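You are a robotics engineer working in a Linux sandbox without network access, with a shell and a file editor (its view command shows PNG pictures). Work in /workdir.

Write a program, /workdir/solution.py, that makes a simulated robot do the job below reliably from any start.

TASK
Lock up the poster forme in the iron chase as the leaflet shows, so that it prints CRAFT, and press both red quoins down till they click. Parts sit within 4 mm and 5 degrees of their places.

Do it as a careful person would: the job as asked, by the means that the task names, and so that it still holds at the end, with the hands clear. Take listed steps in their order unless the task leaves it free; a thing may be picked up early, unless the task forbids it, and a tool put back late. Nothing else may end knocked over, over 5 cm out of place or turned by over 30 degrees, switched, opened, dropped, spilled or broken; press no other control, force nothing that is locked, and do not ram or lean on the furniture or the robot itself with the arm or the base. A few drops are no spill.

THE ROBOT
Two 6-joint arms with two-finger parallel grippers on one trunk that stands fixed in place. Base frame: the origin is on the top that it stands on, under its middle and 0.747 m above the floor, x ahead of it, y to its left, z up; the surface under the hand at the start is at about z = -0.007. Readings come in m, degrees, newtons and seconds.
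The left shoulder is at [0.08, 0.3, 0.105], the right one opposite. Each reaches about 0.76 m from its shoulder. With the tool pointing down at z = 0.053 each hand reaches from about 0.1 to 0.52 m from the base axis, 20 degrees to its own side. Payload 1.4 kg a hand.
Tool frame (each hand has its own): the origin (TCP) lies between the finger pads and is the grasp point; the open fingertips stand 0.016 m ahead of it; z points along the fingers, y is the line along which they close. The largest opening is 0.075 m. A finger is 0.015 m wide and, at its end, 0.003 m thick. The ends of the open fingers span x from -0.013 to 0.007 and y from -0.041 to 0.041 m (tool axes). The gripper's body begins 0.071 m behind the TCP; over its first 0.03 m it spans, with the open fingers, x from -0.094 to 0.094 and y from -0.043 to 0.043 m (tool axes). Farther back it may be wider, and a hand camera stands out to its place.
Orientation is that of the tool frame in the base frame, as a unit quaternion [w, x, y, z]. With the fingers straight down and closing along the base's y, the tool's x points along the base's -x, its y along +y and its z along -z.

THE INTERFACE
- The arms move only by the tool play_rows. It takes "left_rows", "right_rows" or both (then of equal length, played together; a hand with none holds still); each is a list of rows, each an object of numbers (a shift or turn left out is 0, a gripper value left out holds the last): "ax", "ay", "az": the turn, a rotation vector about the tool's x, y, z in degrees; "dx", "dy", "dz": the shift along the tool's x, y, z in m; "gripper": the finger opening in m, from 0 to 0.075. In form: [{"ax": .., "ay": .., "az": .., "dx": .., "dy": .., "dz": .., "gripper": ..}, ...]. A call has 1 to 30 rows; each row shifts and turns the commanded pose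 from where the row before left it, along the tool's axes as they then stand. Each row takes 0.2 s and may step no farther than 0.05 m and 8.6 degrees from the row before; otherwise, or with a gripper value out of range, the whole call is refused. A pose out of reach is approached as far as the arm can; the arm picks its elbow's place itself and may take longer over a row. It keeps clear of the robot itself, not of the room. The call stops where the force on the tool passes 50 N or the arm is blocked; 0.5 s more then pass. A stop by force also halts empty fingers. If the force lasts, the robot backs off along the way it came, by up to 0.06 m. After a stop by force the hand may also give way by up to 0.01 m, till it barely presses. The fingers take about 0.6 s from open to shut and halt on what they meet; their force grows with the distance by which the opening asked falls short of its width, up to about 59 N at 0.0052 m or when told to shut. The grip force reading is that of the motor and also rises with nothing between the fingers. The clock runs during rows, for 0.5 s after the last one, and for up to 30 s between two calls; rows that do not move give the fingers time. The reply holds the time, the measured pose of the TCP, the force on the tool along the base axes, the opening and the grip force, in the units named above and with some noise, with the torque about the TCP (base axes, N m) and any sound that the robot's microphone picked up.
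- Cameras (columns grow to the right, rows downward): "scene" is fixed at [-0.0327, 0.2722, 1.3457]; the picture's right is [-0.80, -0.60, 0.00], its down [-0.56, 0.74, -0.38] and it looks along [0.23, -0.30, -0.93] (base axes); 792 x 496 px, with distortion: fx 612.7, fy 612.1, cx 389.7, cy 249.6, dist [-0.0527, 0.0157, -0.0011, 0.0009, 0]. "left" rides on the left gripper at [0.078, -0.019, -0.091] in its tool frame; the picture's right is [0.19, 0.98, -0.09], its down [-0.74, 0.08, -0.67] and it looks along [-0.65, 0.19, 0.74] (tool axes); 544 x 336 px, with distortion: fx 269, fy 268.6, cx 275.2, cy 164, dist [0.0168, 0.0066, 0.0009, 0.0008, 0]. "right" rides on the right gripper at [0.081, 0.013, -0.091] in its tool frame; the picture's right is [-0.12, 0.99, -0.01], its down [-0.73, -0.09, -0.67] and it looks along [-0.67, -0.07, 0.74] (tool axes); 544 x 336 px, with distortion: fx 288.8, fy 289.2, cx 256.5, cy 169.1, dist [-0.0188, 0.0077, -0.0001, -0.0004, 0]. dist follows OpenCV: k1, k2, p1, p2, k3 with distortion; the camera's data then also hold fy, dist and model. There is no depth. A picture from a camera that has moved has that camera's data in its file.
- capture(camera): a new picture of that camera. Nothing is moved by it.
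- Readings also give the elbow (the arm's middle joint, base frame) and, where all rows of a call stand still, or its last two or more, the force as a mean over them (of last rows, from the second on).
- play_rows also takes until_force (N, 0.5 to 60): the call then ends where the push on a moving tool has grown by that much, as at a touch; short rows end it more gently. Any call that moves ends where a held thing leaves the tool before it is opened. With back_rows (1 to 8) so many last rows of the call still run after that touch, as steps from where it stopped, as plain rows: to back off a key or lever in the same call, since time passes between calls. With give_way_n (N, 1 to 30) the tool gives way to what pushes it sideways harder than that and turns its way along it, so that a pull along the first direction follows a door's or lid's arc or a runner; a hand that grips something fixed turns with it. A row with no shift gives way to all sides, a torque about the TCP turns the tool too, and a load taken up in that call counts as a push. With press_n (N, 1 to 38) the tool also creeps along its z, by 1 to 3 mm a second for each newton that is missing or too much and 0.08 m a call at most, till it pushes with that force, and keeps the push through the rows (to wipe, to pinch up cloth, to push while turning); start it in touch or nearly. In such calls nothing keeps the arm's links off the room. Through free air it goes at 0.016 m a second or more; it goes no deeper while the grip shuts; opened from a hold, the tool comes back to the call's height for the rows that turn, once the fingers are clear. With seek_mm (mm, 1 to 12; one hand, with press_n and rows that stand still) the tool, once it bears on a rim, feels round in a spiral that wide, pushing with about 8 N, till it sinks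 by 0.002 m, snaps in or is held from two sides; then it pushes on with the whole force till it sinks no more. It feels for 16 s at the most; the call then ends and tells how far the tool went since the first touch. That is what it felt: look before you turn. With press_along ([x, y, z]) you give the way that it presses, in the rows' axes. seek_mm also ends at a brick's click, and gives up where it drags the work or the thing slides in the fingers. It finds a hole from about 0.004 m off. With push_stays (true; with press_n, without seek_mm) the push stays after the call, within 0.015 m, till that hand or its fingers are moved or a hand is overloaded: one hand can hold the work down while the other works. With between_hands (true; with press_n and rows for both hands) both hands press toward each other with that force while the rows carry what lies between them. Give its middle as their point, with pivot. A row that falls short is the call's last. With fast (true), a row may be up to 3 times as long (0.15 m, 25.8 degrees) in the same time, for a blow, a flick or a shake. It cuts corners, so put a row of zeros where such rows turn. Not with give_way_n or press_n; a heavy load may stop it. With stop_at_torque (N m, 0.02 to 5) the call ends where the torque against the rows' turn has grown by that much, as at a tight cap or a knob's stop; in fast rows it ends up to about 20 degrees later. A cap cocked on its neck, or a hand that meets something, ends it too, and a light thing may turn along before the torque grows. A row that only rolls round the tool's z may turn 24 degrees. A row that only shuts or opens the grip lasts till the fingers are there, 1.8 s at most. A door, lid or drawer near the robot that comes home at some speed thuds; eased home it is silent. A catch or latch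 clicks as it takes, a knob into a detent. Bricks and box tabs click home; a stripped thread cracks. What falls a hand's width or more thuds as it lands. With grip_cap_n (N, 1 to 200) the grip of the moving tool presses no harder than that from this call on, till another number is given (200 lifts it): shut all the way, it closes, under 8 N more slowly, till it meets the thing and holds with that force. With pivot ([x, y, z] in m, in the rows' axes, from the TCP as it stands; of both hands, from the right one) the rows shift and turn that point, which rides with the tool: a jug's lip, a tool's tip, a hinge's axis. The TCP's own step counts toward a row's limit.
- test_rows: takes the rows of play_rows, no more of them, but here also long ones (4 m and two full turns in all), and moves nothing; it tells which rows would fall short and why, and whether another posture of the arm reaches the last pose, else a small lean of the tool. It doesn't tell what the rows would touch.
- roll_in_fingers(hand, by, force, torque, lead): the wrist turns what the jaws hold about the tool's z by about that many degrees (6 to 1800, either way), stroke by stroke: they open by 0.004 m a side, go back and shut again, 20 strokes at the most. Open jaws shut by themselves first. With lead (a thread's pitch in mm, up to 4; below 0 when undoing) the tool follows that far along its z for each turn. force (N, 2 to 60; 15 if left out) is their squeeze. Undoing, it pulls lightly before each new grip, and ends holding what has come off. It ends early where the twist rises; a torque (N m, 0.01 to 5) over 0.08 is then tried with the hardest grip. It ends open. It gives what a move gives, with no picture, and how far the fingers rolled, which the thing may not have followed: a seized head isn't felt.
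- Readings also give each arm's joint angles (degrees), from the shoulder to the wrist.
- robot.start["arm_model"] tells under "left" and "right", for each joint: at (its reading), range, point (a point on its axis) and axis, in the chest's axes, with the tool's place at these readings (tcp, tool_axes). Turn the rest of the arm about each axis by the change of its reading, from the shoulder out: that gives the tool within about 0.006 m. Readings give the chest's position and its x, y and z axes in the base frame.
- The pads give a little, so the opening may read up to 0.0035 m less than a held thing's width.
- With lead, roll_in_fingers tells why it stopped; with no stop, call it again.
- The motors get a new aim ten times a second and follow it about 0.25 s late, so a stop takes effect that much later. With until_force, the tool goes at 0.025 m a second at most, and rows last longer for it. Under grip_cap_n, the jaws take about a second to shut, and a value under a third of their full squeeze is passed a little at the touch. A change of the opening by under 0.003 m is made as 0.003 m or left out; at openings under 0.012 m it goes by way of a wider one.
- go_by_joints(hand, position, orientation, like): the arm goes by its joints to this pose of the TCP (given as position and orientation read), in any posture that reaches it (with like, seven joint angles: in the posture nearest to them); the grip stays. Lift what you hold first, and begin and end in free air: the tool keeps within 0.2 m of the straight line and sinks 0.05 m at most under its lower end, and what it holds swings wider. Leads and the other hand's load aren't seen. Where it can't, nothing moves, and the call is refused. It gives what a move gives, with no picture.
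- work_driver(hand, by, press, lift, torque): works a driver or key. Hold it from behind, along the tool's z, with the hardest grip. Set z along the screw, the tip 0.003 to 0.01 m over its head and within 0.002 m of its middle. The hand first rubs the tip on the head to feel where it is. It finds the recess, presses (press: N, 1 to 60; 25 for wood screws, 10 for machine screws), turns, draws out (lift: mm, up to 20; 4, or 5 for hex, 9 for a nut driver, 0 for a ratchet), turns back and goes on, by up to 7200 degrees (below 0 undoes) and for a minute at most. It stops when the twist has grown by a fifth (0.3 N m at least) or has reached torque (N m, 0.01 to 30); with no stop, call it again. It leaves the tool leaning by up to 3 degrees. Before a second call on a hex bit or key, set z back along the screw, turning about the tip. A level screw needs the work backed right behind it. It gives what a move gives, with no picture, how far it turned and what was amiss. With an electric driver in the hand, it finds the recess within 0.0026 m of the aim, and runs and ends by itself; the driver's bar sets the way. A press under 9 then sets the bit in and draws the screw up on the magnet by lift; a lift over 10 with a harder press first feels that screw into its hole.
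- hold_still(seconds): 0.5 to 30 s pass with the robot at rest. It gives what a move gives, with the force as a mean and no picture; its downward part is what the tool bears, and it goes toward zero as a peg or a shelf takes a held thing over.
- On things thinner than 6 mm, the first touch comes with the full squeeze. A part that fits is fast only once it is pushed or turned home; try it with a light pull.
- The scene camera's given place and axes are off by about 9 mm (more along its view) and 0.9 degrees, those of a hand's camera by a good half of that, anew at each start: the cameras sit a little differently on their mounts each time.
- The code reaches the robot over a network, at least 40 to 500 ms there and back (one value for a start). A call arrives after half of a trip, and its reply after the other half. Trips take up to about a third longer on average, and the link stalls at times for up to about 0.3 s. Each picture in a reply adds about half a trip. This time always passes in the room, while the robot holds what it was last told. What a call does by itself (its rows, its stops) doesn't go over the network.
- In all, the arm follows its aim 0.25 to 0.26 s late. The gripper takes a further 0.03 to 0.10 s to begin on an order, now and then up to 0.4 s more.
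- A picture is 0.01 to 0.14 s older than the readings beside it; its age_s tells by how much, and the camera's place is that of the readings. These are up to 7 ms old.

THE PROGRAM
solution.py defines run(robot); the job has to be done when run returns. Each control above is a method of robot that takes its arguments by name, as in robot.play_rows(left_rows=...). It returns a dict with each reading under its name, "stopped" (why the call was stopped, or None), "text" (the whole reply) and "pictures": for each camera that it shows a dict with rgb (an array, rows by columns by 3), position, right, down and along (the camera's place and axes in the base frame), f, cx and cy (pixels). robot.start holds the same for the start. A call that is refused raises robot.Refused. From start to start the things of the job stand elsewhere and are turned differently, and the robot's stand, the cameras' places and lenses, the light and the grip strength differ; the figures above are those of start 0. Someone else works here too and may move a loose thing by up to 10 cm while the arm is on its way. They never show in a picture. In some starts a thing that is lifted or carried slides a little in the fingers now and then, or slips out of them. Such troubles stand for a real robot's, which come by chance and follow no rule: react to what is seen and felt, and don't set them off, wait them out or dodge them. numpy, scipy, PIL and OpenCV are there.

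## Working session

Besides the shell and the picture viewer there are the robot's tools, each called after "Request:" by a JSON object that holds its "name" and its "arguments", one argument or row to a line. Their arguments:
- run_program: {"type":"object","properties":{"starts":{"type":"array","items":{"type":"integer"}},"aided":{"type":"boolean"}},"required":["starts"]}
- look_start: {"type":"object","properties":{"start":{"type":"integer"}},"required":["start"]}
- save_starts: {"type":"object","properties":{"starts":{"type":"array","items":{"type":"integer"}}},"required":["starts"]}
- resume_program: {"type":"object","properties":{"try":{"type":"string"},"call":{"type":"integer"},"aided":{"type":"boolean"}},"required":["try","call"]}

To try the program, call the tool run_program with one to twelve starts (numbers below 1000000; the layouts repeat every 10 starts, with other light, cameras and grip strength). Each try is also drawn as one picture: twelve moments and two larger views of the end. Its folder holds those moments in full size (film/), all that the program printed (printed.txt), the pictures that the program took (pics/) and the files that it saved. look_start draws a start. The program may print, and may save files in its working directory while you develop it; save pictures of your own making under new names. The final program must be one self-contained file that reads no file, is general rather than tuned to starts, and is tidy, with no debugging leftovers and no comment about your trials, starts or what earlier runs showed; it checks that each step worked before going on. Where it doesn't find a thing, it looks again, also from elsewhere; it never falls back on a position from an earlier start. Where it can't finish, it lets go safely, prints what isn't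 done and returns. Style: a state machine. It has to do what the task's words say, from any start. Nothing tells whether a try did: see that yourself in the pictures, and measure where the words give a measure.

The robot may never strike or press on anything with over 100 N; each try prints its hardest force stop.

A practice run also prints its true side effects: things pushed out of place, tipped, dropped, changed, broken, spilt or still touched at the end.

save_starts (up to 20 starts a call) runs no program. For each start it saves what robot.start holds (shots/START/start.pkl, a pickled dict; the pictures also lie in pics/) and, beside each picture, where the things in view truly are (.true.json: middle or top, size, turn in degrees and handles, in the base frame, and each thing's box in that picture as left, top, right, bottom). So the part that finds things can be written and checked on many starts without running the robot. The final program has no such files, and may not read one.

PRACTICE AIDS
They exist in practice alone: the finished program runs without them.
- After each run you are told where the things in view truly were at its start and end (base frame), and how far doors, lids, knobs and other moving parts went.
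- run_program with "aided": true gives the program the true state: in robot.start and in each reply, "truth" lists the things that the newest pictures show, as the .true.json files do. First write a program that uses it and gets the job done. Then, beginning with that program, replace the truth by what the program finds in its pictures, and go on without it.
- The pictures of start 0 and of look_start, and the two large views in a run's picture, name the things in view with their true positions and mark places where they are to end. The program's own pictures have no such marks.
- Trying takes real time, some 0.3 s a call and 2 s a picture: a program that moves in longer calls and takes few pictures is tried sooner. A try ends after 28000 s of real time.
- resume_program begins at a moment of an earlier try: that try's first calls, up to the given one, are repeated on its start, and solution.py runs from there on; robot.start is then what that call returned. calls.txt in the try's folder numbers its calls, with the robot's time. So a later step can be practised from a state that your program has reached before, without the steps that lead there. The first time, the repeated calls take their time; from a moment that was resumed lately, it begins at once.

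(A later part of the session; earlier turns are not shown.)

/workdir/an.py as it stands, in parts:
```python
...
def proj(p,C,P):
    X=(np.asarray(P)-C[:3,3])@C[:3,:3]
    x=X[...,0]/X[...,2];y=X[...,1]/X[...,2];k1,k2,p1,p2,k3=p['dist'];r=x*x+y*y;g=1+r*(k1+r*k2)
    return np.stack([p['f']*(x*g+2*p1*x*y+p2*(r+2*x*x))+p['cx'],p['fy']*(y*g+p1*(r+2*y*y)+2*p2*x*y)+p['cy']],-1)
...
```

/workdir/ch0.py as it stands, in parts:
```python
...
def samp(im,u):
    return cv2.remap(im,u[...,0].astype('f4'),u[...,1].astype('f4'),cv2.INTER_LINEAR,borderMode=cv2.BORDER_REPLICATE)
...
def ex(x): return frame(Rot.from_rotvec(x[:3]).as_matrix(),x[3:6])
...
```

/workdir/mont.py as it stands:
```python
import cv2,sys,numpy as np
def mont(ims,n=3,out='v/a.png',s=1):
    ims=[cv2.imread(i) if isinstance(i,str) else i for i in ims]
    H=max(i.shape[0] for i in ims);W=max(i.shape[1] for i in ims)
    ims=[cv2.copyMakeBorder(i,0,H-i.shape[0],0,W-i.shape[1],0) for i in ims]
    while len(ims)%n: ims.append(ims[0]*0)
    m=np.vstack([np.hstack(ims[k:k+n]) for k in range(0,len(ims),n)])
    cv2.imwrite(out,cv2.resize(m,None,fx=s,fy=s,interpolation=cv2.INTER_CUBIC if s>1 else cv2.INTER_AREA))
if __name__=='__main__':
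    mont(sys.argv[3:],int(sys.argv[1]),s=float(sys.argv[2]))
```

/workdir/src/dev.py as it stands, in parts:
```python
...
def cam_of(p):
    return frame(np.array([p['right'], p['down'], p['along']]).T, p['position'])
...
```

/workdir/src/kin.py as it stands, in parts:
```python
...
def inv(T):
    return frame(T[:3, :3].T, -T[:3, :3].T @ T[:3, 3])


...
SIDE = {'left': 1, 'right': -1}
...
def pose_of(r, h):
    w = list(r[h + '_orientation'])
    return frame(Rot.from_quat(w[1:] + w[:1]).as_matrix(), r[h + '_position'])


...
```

Request:
{"name": "run_program", "arguments": {
  "starts": [28],
  "aided": true
}}

```text
start 28: the program ran to its end; ended at 17 s after 16 calls; force stops 0; side effects: none; picture: runs/010_start28/film.png
truly, at the start (base frame, m): 
truly, at the end (base frame, m): iron chase middle [0.26, 0.111, 0.002], turned 178.0 degrees; wooden t letter middle [0.447, 0.064, 0.006], turned -31.0 degrees; wooden f letter middle [0.362, 0.369, 0.006], turned -121.0 degrees; wooden a letter middle [0.441, 0.208, 0.006], turned 97.0 degrees; wooden r letter middle [0.248, 0.26, 0.006], turned -117.0 degrees; wooden c letter middle [0.173, 0.339, 0.006], turned 20.0 degrees; wooden arrow block middle [0.298, -0.037, 0.006], turned -2.0 degrees; long furniture strip middle [0.369, -0.126, 0.002], turned 158.0 degrees; long furniture strip middle [0.199, -0.11, 0.002], turned -11.0 degrees; short furniture strip middle [0.169, -0.219, 0.002], turned 33.0 degrees; long wedge quoin middle [0.263, 0.326, 0.005], turned 1.0 degrees; short wedge quoin middle [0.368, 0.254, 0.005], turned -175.0 degrees; tub middle [0.676, -0.236, 0.058], turned 5.0 degrees; poster forme leaflet middle [0.617, 0.185, 0.127], turned -86.0 degrees
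0.15
0.15
0.15
```

```bash
cd /workdir; python3 mont.py 3 1.1 $(ls runs/010_start28/pics/*right.png | tail -n +2)
```

```text
(no output)
```

View /workdir/v/a.png

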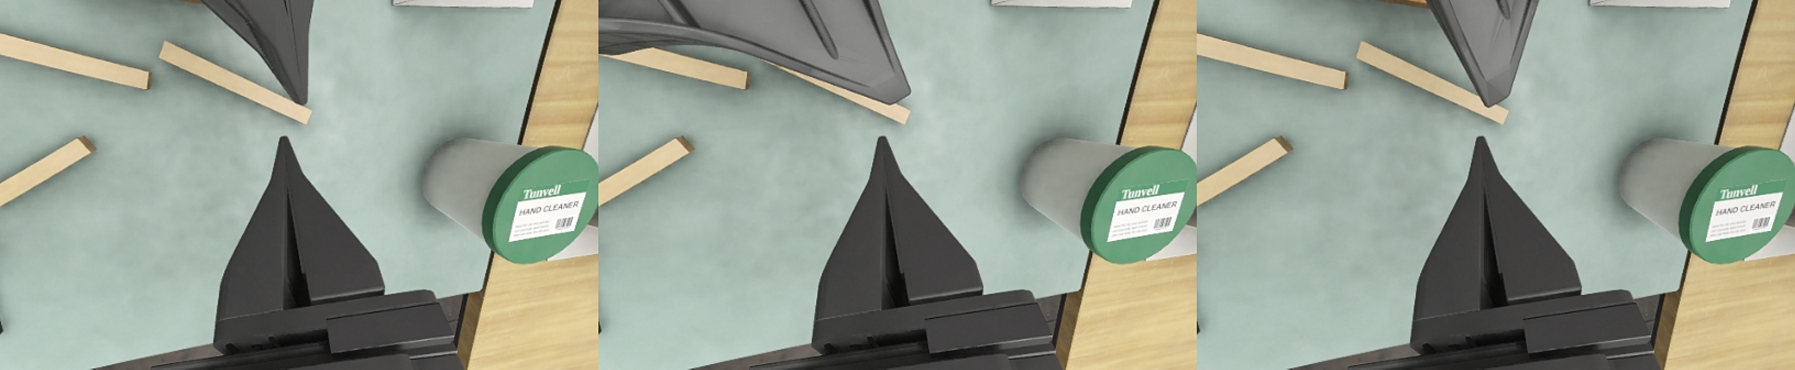

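```bash
cd /workdir; cat > t6.py <<'E'
from ch0 import *
log=pickle.load(open('runs/010_start28/log.pkl','rb'))
ims=[]
for k,(h,r,c,_) in enumerate(log[1:]):
    p=c['pictures'][h];C=inv(pose_of(r,'left'))@cam_of(p)
    a,z=np.meshgrid(np.arange(-40,40,1/7),np.arange(-50,35,1/7))
    P=np.stack([0*a,a,z] if k==0 else [a,0*a,z],-1)/1000
    im=cv2.remap(p['rgb'][...,::-1],*proj(p,C,P).astype('f4').transpose(2,0,1),cv2.INTER_CUBIC)
    im=(255*(im/255)**.7).astype('u1');im[::70,::2]=(0,0,255);im[::2,::70]=(0,0,255);im[350]=im[0,0]*0+255;im[:,280]=255
    ims.append(im);print(C[:3,3])
mont(ims)
E
python3 t6.py
```

```text
[-0.148 -0.038 -0.024]
[-0.038  0.148 -0.025]
[ 0.037 -0.148 -0.024]
```

View /workdir/v/a.png

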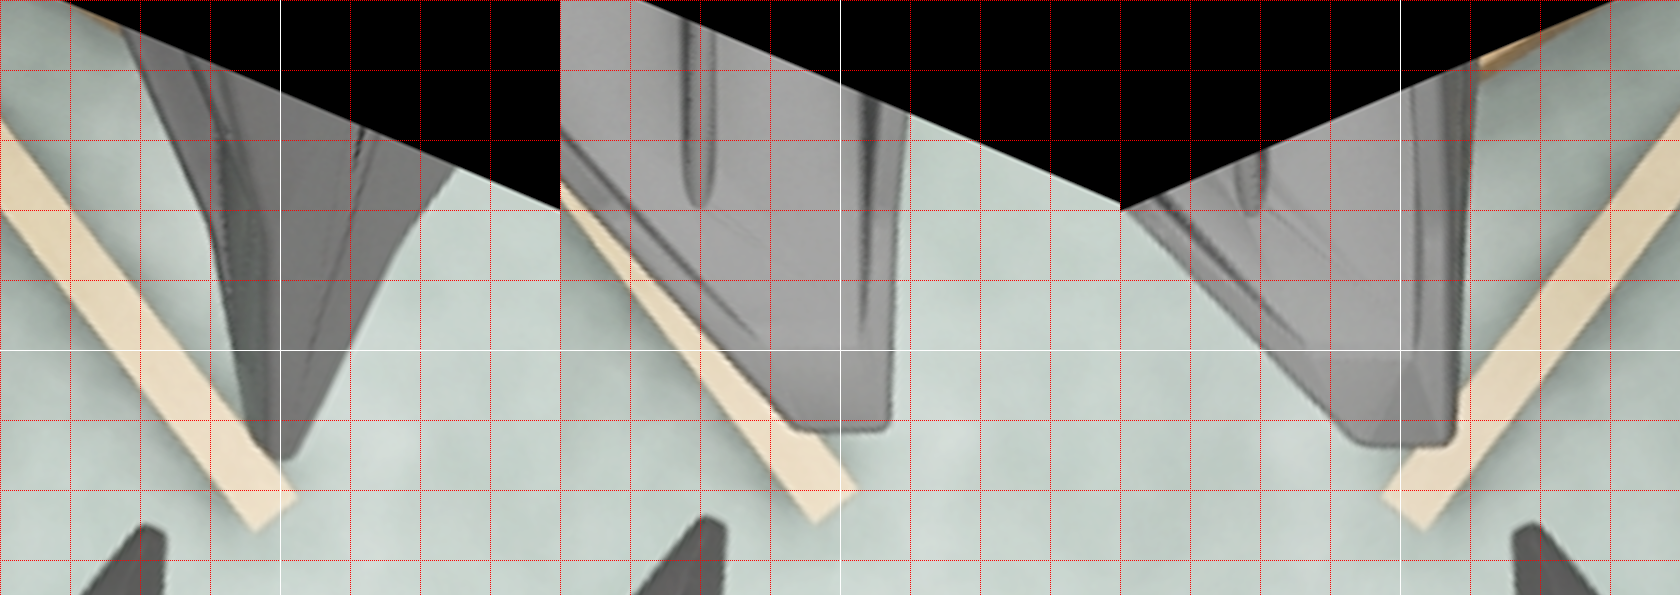

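```bash
cd /workdir; cat > t6.py <<'E'
from ch0 import *
import glob
ims=[]
for run,h in (('007_start28','left'),('007_start2','right')):
  log=pickle.load(open(f'runs/{run}/log.pkl','rb'))
  for e in [e for e in log if e[0]==h][0:4:3]:
    r=e[1];p=e[2]['pictures'][h];C=inv(pose_of(r,h))@cam_of(p)
    a,z=np.meshgrid(np.arange(-80,80,1/5),np.arange(-80,30,1/5))
    P=np.stack([7+.06*(16-z),a,z],-1)/1000
    im=cv2.remap(p['rgb'][...,::-1],*proj(p,C,P).astype('f4').transpose(2,0,1),cv2.INTER_CUBIC)
    im=(255*(im/255)**.6).astype('u1');im[::50,::2]=(0,0,255);im[::2,::50]=(0,0,255);im[400]=255;im[:,400]=255
    ims.append(im);print(C[:3,3],r[h+'_opening'])
mont(ims,2)
E
python3 t6.py
```

```text
[ 0.082 -0.016 -0.093] 0.075
[ 0.082 -0.017 -0.094] 0.0
[ 0.079  0.019 -0.09 ] 0.0749
[ 0.079  0.019 -0.091] 0.0
```

View /workdir/v/a.png

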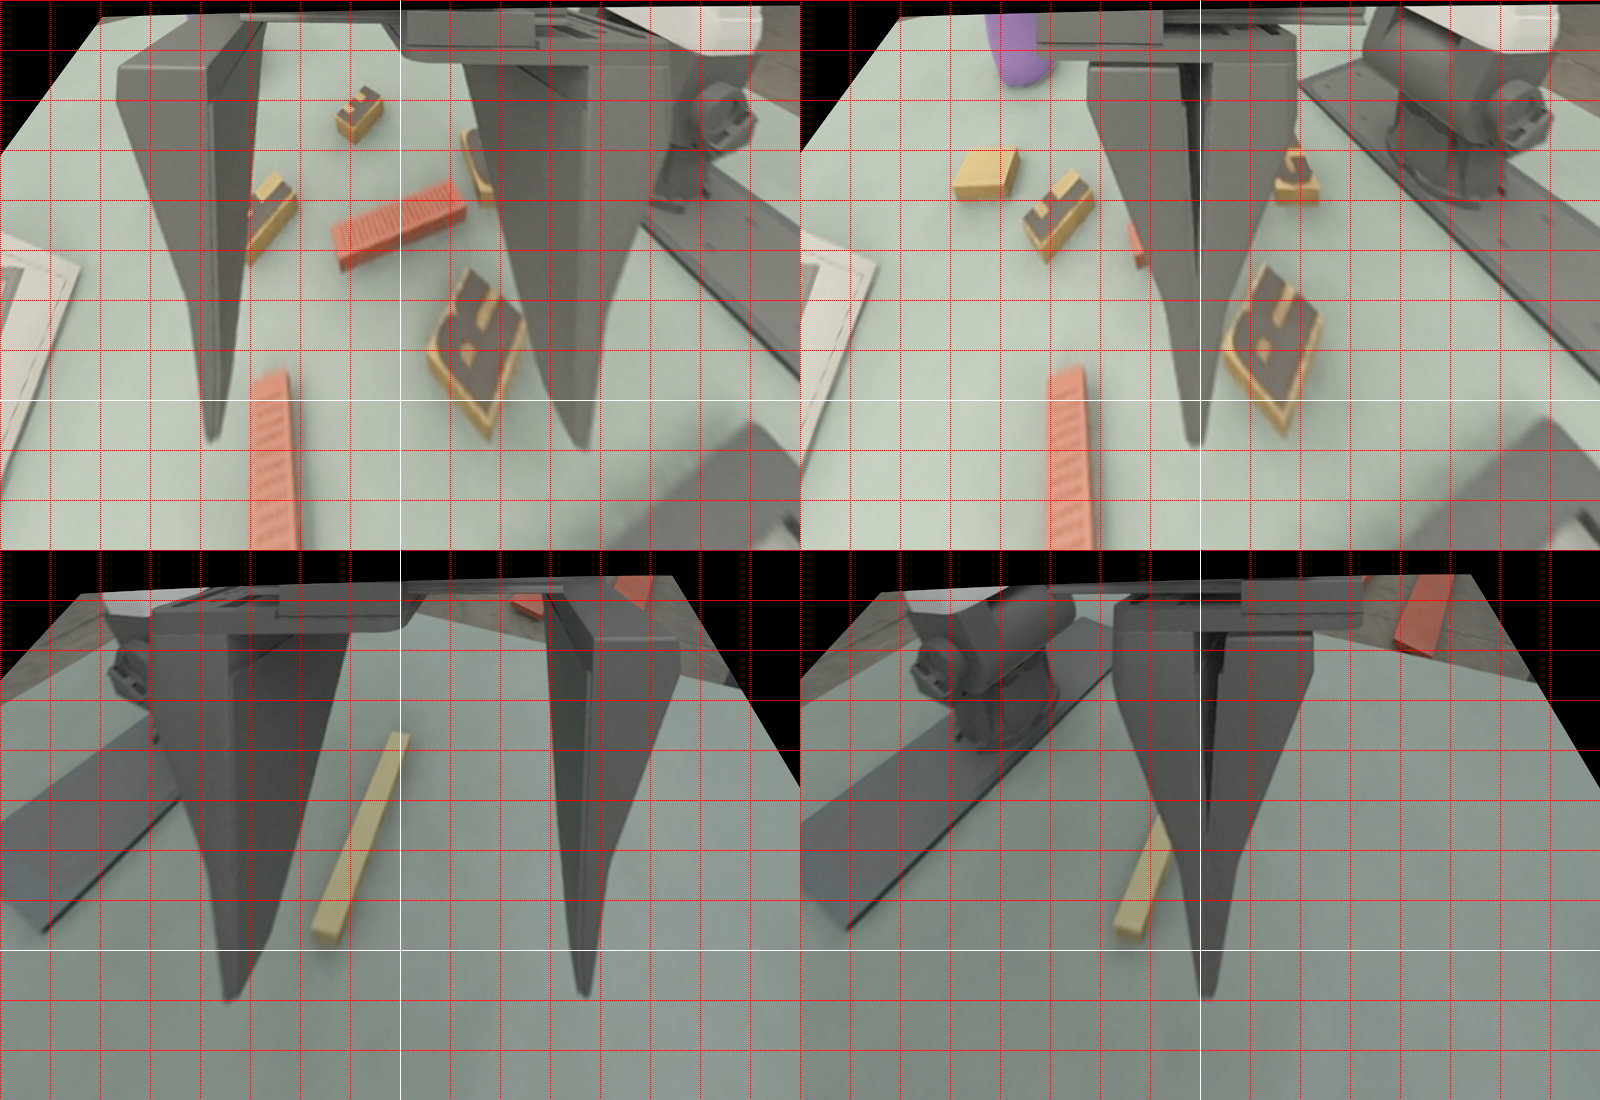

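```bash
cd /workdir; cat > fg.py <<'E'
from ch0 import *
import glob
H=[]
for f in sorted(glob.glob('runs/007*/log.pkl')):
    log=pickle.load(open(f,'rb'))
    for h in SIDE:
        es=[e for e in log if e[0]==h]
        Xs=np.array([inv(pose_of(e[1],h))@cam_of(e[2]['pictures'][h]) for e in es]);X=np.median(Xs,0);X[:3,:3]=Rot.from_matrix(X[:3,:3]).as_matrix()
        H.append(dict(X=X,h=h,V=[(e[2]['pictures'][h],np.log(e[2]['pictures'][h]['rgb'].astype('f4').mean(2)+40),e[1][h+'_opening']) for e in es[:4]+[(h,log[0][1],log[0][1])]],x=np.zeros(6)))
N0=np.array([[3,1.7,16],[5,6,-15],[7,21.5,-56],[7.5,21.5,-63],[3,0,16],[-11,0,16],[-40,0,-13.]])
SEG=[(0,1,10),(1,2,10),(2,3,3),(4,0,2),(5,4,5),(6,5,8)]
def pts(N,w,cy):
    P=[];T=[]
    for s in(1,-1):
        M=N/1000*(1,s,1)+(0,s*w/2,0)
        for a,b,n in SEG:
            if a>4 and (w<0.02 or s*cy>w/2-0.004): continue
            P+=[M[a]+(M[b]-M[a])*t for t in (np.arange(n)+1)/(n+1)];T+=[(M[b]-M[a])*s]*n
    return np.array(P),np.array(T)
def geo(p,C,P,T):
    u=proj(p,C,P);t=proj(p,C,P+T*1e-3)-u;t/=np.linalg.norm(t,axis=1)[:,None];return u,np.c_[t[:,1],-t[:,0]]
N=N0.copy();rng=np.random.default_rng(0)
for d in H:
    best=-1e9;G=[pts(N,w,d['X'][1,3]) for p,im,w in d['V']];B=[cv2.GaussianBlur(v[1],(0,0),2) for v in d['V']]
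    for k in range(600):
        x=np.r_[0,0,0,rng.normal(0,.004,3)] if k<300 else d['x']+np.r_[0,0,0,rng.normal(0,.001,3)];sc=0
        for (p,im,w),g,b in zip(d['V'],G,B):
            u,n=geo(p,d['X']@ex(x),*g);sc+=(samp(b,(u+3*n)[None])-samp(b,(u-3*n)[None])).sum()
        if sc>best: best=sc;d['x']=x
for R in (8,5,3,2,2):
    for d in H:
        d['o']=[]
        for p,im,w in d['V']:
            u,n=geo(p,d['X']@ex(d['x']),*pts(N,w,d['X'][1,3]));s=np.arange(-R-.5,R+.6,.25)
            pr=samp(cv2.GaussianBlur(im,(0,0),.7),u[:,None]+n[:,None]*s[:,None]);g=pr[:,4:]-pr[:,:-4]
            g2=np.maximum(g-.7*g.max(1)[:,None],0)+1e-9
            d['o'].append((u+n*((g2@s[2:-2])/g2.sum(1))[:,None],n*((g.max(1)>.06)&(u[:,1]<332)&(u[:,0]>3)&(u[:,0]<540))[:,None]))
    def res(d,x,N): return np.r_[np.concatenate([((proj(p,d['X']@ex(x),pts(N,w,d['X'][1,3])[0])-u)*n).sum(1) for (p,im,w),(u,n) in zip(d['V'],d['o'])])/.5,x/([.006]*3+[.003,.003,.005])]
    for it in range(4):
        A=np.zeros((141,141));b=np.zeros(141);A[:21,:21]=np.eye(21)/16;b[:21]=(N-N0).ravel()/16;al=[]
        for k,d in enumerate(H):
            r=res(d,d['x'],N);J=np.array([(res(d,d['x'],N+e.reshape(7,3)*1e-3)-r)/1e-3 for e in np.eye(21)]+[(res(d,d['x']+e*1e-6,N)-r)/1e-6 for e in np.eye(6)]).T
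            w=1/(1+(r/R*1.5)**2);w[-6:]=1;i=np.r_[0:21,21+6*k:27+6*k];A[np.ix_(i,i)]+=J.T@(J*w[:,None]);b[i]+=J.T@(r*w);al.append(np.median(abs(r))*.75)
        x=-np.linalg.solve(A,b);N=N+x[:21].reshape(7,3)
        for k,d in enumerate(H): d['x']=d['x']+x[21+6*k:27+6*k]
print(np.round(al,2));print(N.round(1).tolist())
for d in H: print(d['h'][0],(d['x']*1000).round(1).tolist(),end=' ')
ims=[]
for d in H[::4]:
  for p,im,w in d['V'][:4:3]:
    im=p['rgb'][...,::-1].copy()
    for u in proj(p,d['X']@ex(d['x']),pts(N,w,d['X'][1,3])[0]): cv2.circle(im,tuple(u.round().astype(int)),1,(0,0,255),-1)
    ims.append(im)
mont(ims[:6],3,s=.9)
E
python3 fg.py
```

```text
[0.22 0.31 0.32 0.28 0.26 0.27 0.31 0.33 0.24 0.29 0.32 0.4  0.35 0.33 0.22 0.26 0.25 0.31 0.27 0.33]
[[4.5, 2.6, 15.2], [5.7, 6.8, -13.4], [6.9, 23.6, -56.3], [10.8, 22.9, -58.2], [3.6, 0.1, 15.5], [-8.1, 0.0, 14.8], [-34.8, 0.8, -17.1]]
l [-2.0, -6.7, 0.7, -4.4, -0.5, -9.8] r [3.0, 8.2, -4.6, -1.6, 0.7, -6.0] l [8.7, -5.6, -4.0, 1.4, -0.1, -5.2] r [-6.2, 11.0, 2.1, -3.9, 1.5, 9.5] l [13.5, 2.4, 1.1, 5.4, -0.9, -7.4] r [1.9, 2.1, -3.3, -3.3, -1.7, 18.6] l [6.0, -10.9, 7.3, 1.5, -0.5, 6.5] r [0.7, 7.5, 5.4, -1.5, -0.9, 0.6] l [-1.4, 5.6, -1.7, 3.3, -0.0, -3.8] r [1.0, 0.7, 2.4, -4.0, 5.4, 1.5] l [0.8, -3.5, 4.6, 1.6, -0.7, -4.5] r [-1.8, 5.7, 5.8, -4.2, -2.6, 7.9] l [0.7, -5.0, -3.6, -5.0, 2.7, 4.9] r [-9.7, 14.9, 4.0, 3.1, 2.3, -0.9] l [-1.2, -1.5, 9.0, 0.4, -1.2, 0.0] r [-1.9, 10.0, -6.7, -5.7, 1.4, 1.2] l [-1.9, -14.9, -7.3, -0.9, 1.6, 1.5] r [-0.0, 12.2, -3.1, -2.1, 0.2, -3.3] l [3.7, -8.3, 5.4, 1.2, 2.3, 17.9] r [3.5, 8.5, -3.5, -0.5, 2.7, -5.2] 
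```

View /workdir/v/a.png

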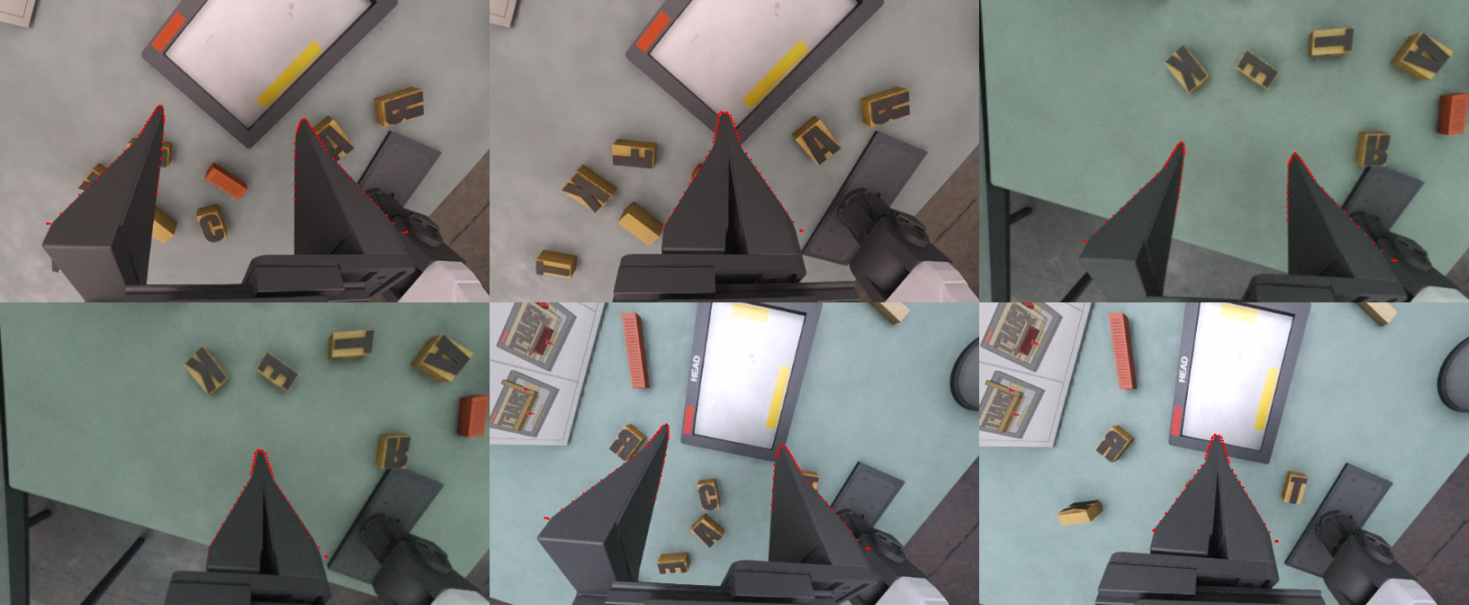

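```bash
cd /workdir
cat > t6.py <<'E'
from ch0 import *
import glob
ims=[]
for f in sorted(glob.glob('runs/007*/log.pkl')):
  log=pickle.load(open(f,'rb'))
  for h in SIDE:
    Hh=0;G=[]
    for e in [e for e in log if e[0]==h][3:]:
        p=e[2]['pictures'][h];C=inv(pose_of(e[1],h))@cam_of(p);im=cv2.GaussianBlur(p['rgb'].astype('f4'),(0,0),1)
        u=proj(p,C,np.array([[6,y,z] for y in(-8,-6,6,8) for z in range(-55,-38,2)])/1000)
        g=samp(im,u[None])[0].mean(0);G.append(np.log([g[0]/g[1],g[1]/g[2],g[1]]));l=np.log(im/g*g.mean()+4)
        P=np.stack(np.meshgrid(np.arange(0.03,.48,.001),np.arange(-.55,.55,.001),[0]),-1)[:,:,0];u=proj(p,cam_of(p),P)
        k=(u[...,0]>0)&(u[...,0]<543)&(u[...,1]>0)&(u[...,1]<335)&((P-cam_of(p)[:3,3])@cam_of(p)[:3,2]>.25);l=samp(l,u)[k]
        Hh=Hh+np.histogram2d(-(l[:,1]-l[:,2]),l[:,0]-l[:,1],(85,85),[[-1.3,.4],[-.4,1.3]])[0]
    print(np.mean(G,0).round(2),np.std(G,0).round(2),end=' ')
    im=cv2.resize(cv2.applyColorMap(np.clip(np.log1p(Hh/10)*40,0,255).astype('u1'),cv2.COLORMAP_INFERNO),None,fx=3,fy=3,interpolation=0);im[195]=128;im[:,60]=128;im[15::30,::30]=255;ims.append(im)
mont(ims,7)
E
python3 t6.py
```

```text
[ 0.11 -0.02  3.87] [0.01 0.01 0.1 ] [-0.03  0.04  3.83] [0.01 0.01 0.13] [ 0.04 -0.05  4.28] [0.01 0.01 0.1 ] [ 0.01 -0.02  4.21] [0.01 0.01 0.11] [-0.05  0.01  3.89] [0.01 0.01 0.09] [-0.    0.11  4.08] [0.01 0.01 0.09] [0.01 0.03 4.16] [0.01 0.01 0.13] [0.02 0.04 4.11] [0.01 0.   0.15] [-0.01 -0.07  4.27] [0.01 0.   0.18] [ 0.01 -0.06  3.92] [0.01 0.01 0.21] [0.01 0.01 3.95] [0.01 0.01 0.15] [-0.12 -0.12  3.97] [0.01 0.01 0.16] [-0.08  0.05  3.87] [0.01 0.01 0.17] [-0.07  0.1   3.79] [0.01 0.01 0.12] [0.02 0.1  4.26] [0.01 0.01 0.15] [0.01 0.01 4.26] [0.01 0.   0.17] [-0.07  0.03  4.22] [0.01 0.01 0.12] [-0.05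  0.08  4.23] [0.01 0.01 0.13] [ 0.07 -0.01  4.1 ] [0.01 0.01 0.1 ] [ 0.01 -0.01  4.04] [0.01 0.01 0.11] 
```

View /workdir/v/a.png

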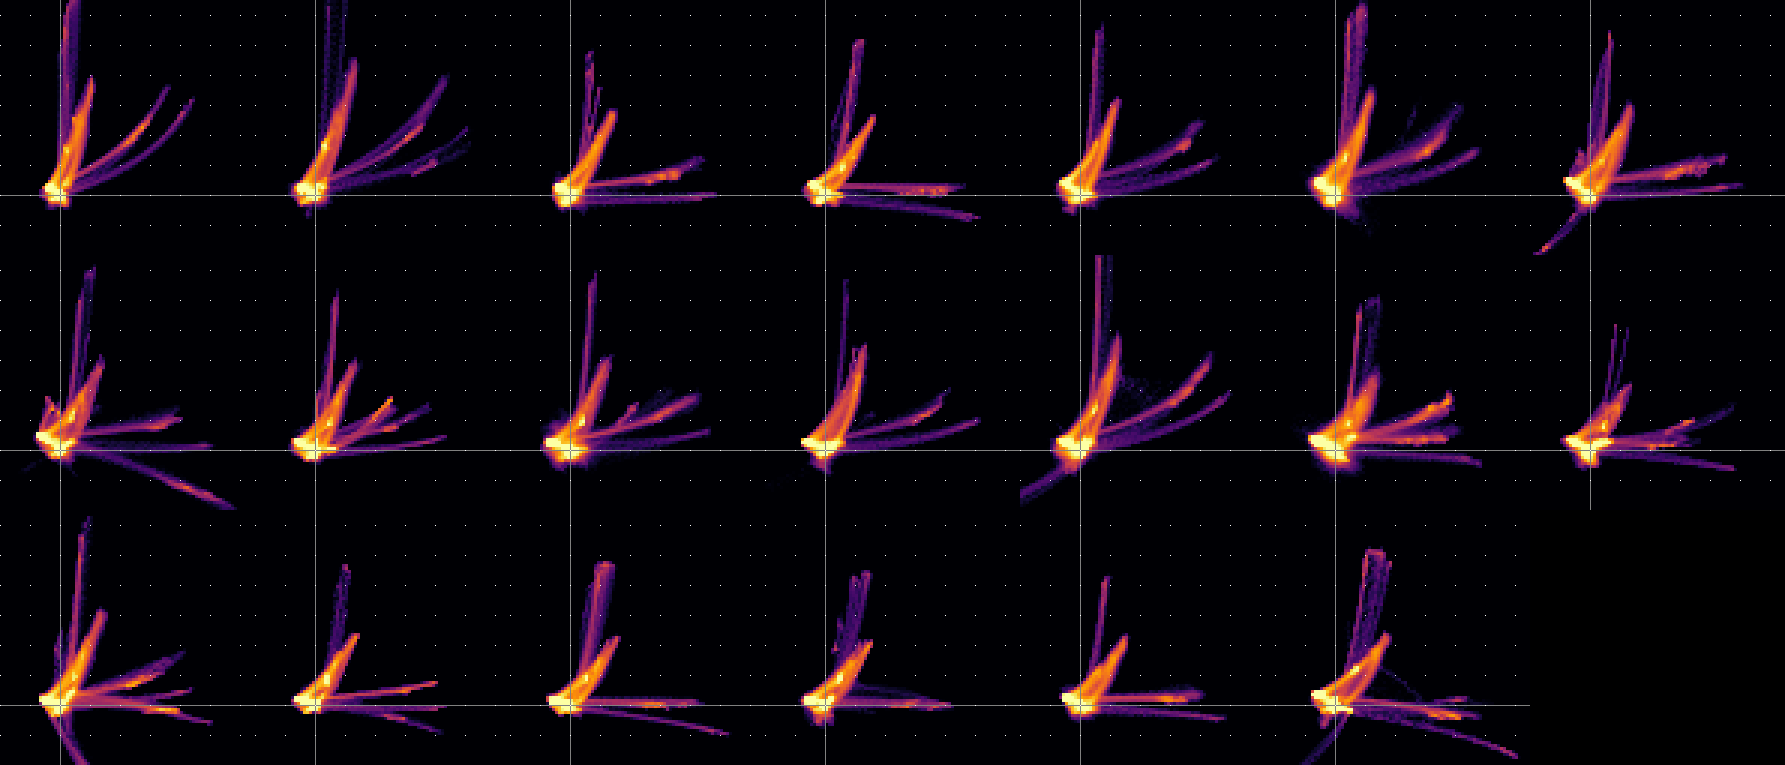

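```bash
cd /workdir && ls && cat src/kin.py src/dev.py && cat an.py mont.py lt.py
```

```text
an.py
ch0.py
em.py
em2.py
em3.py
fg.py
k0.py
lt.py
mont.py
pics
runs
shots
solution.py
src
start0
sv.py
t1.py
t2.py
t3.py
t4.py
t5.py
t6.py
v
import numpy as np
import cv2
from scipy.spatial.transform import Rotation as Rot


def rx(a):
    c, s = np.cos(a), np.sin(a)
    return np.array([[1, 0, 0], [0, c, -s], [0, s, c]])


def ry(a):
    c, s = np.cos(a), np.sin(a)
    return np.array([[c, 0, s], [0, 1, 0], [-s, 0, c]])


def rz(a):
    c, s = np.cos(a), np.sin(a)
    return np.array([[c, -s, 0], [s, c, 0], [0, 0, 1]])


def frame(R=None, p=(0, 0, 0)):
    T = np.eye(4)
    if R is not None:
        T[:3, :3] = R
    T[:3, 3] = p
    return T


def inv(T):
    return frame(T[:3, :3].T, -T[:3, :3].T @ T[:3, 3])


DOWN = np.diag([-1.0, 1.0, -1.0])
SIDE = {'left': 1, 'right': -1}
LIM = np.radians([[-148, 173], [-88, 118], [2, 175], [-88, 88], [2, 178], [-118, 118]])


def fk(hand, q):
    s = SIDE[hand]
    T = frame(rz(-s * q[0]), (0.06, 0.3 * s, 0.1047))
    T = T @ frame(ry(q[1]), (0.02, 0, 0))
    T = T @ frame(ry(q[2] - np.pi / 2), (0, 0, 0.264))
    T = T @ frame(ry(q[3] - np.pi / 2), (0.245, 0, 0.06))
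    T = T @ frame(rx(s * (q[4] - np.pi / 2)), (0, 0, -0.074))
    T = T @ frame(rz(s * q[5]))
    return T @ frame(DOWN, (-0.044, 0, -0.1663))


def ik(hand, T):
    s = SIDE[hand]
    W = T @ inv(frame(DOWN, (-0.044, 0, -0.1663)))
    p = W[:3, 3] - (0.06, 0.3 * s, 0.1047)
    a = np.arctan2(p[1], p[0])
    M = rz(-a) @ W[:3, :3]
    pitch, roll, spin = np.arctan2(M[0, 2], M[2, 2]), -np.arcsin(np.clip(M[1, 2], -1, 1)), np.arctan2(M[1, 0], M[1, 1])
    r = np.hypot(p[0], p[1]) - 0.02 + 0.074 * np.sin(pitch)
    z = p[2] + 0.074 * np.cos(pitch)
    l1, l2, d = 0.264, np.hypot(0.245, 0.06), np.hypot(r, z)
    c = (d * d - l1 * l1 - l2 * l2) / (2 * l1 * l2)
    if abs(c) > 1:
        return None
    bend = np.arccos(c)
    q1 = np.arctan2(r, z) - np.arctan2(l2 * np.sin(bend), l1 + l2 * np.cos(bend))
    q2 = bend + np.arctan2(0.06, 0.245)
    return np.array([-s * a, q1, q2, pitch - q1 - q2 + np.pi, s * roll + np.pi / 2, s * spin])


def ok(hand, T, m=2):
    q = ik(hand, T)
    return q is not None and (q > LIM[:, 0] + np.radians(m)).all() and (q < LIM[:, 1] - np.radians(m)).all()


def pose_of(r, h):
    w = list(r[h + '_orientation'])
    return frame(Rot.from_quat(w[1:] + w[:1]).as_matrix(), r[h + '_position'])


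def joints_of(r, h):
    return np.radians(np.delete(r[h + '_joint angles'], 2))


def quat(R):
    x = Rot.from_matrix(R).as_quat()
    return [float(x[3]), float(x[0]), float(x[1]), float(x[2])]


def tool(p, yaw=0, pitch=0, roll=0):
    return frame(rz(np.radians(yaw)) @ ry(-np.radians(pitch)) @ rx(np.radians(roll)) @ DOWN, p)

import pickle, time
def cam_of(p):
    return frame(np.array([p['right'], p['down'], p['along']]).T, p['position'])
def look_pose(hand, X, eye, at, pref=0):
    z = np.array(at, float) - eye; z /= np.linalg.norm(z)
    x = np.cross(z, [0.01, 0.002, 1]); x /= np.linalg.norm(x)
    best = None
    for a in range(-180, 180, 5):
        T = frame(np.array([x, np.cross(z, x), z]).T @ rz(np.radians(a)), eye) @ inv(X)
        if ok(hand, T, 3) and T[2,3] > 0.06:
            q = ik(hand, T)
            c = abs(q[5] - np.radians(pref)) + abs(q[4] - np.pi / 2)
            if best is None or c < best[0]: best = (c, T)
def gbj(robot, hand, T):
    q = np.insert(np.degrees(ik(hand, T)), 2, 0)
    return robot.go_by_joints(hand=hand, position=[float(x) for x in T[:3, 3]], orientation=quat(T[:3, :3]), like=[float(x) for x in q])
def show(r, h, T=None):
    P = pose_of(r, h)
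    e = '' if T is None else ('err', ((P[:3, 3] - T[:3, 3]) * 1000).round(1).tolist(), np.degrees(Rot.from_matrix(P[:3, :3] @ T[:3, :3].T).as_rotvec()).round(1).tolist(), np.degrees(joints_of(r,h)-ik(h,T)).round(1).tolist())
    print(round(r['time'], 1), r[h + '_position'], r[h + '_wrist_force'], r[h+'_opening'], r['stopped'], list(r['pictures']), *e)
import sys;sys.path.insert(0,'src')
from kin import *
exec(open('src/dev.py').read())
from mont import mont
np.set_printoptions(precision=3,suppress=True,linewidth=170)
def proj(p,C,P):
    X=(np.asarray(P)-C[:3,3])@C[:3,:3]
    x=X[...,0]/X[...,2];y=X[...,1]/X[...,2];k1,k2,p1,p2,k3=p['dist'];r=x*x+y*y;g=1+r*(k1+r*k2)
    return np.stack([p['f']*(x*g+2*p1*x*y+p2*(r+2*x*x))+p['cx'],p['fy']*(y*g+p1*(r+2*y*y)+2*p2*x*y)+p['cy']],-1)
CO=np.array([[a,b,c] for a in(-.5,.5) for b in(-.5,.5) for c in(-.5,.5)])
def corners(t): return (CO*t['size'])@rz(np.radians(t['yaw'])).T+t['centre']
def drawbox(im,p,C,t,col,s=1):
    if (((corners(t)-C[:3,3])@C[:3,2])<0.03).any(): return
    u=((proj(p,C,corners(t))+.5)*s-.5)
    if np.abs(u).max()>3000: return
    for i in range(8):
        for b in(1,2,4):
            if i&b==0: cv2.line(im,tuple((u[i]*16).astype(int)),tuple((u[i|b]*16).astype(int)),col,1,cv2.LINE_AA,4)
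def rays(p,uv):
    K=np.array([[p['f'],0,p['cx']],[0,p['fy'],p['cy']],[0,0,1]])
    n=cv2.undistortPoints(np.array(uv,float).reshape(-1,1,2),K,np.array(p['dist'],float))[:,0]
    return np.c_[n,np.ones(len(n))]
def back(p,C,uv,z):
    d=rays(p,uv)@C[:3,:3].T
    return C[:3,3]+d*((z-C[2,3])/d[:,2])[:,None]
import cv2,sys,numpy as np
def mont(ims,n=3,out='v/a.png',s=1):
    ims=[cv2.imread(i) if isinstance(i,str) else i for i in ims]
    H=max(i.shape[0] for i in ims);W=max(i.shape[1] for i in ims)
    ims=[cv2.copyMakeBorder(i,0,H-i.shape[0],0,W-i.shape[1],0) for i in ims]
    while len(ims)%n: ims.append(ims[0]*0)
    m=np.vstack([np.hstack(ims[k:k+n]) for k in range(0,len(ims),n)])
    cv2.imwrite(out,cv2.resize(m,None,fx=s,fy=s,interpolation=cv2.INTER_CUBIC if s>1 else cv2.INTER_AREA))
if __name__=='__main__':
    mont(sys.argv[3:],int(sys.argv[1]),s=float(sys.argv[2]))
import json,sys,glob
def truth(i):
    out=[]
    for f in sorted(glob.glob(f'shots/{i}/pics/*.true.json')):
        for t in json.load(open(f))['things']:
            if not any(t['name']==o['name'] and t['centre']==o['centre'] for o in out): out.append(t)
    return out
if __name__=='__main__':
  for i in map(int,sys.argv[1:]):
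    print('--',i)
    for t in truth(i):
        print(t['name'].replace('wooden ','').replace(' furniture','').replace(' letter',''),*[int(round(1000*x)) for x in t['centre']],'|',*[int(round(1000*x)) for x in t['size']],'|',int(t['yaw']),t['tilt'],{k:v for k,v in t.items() if k not in('name','centre','size','yaw','tilt','box','foot_top_z')} or '',end='; ')
    print()
```

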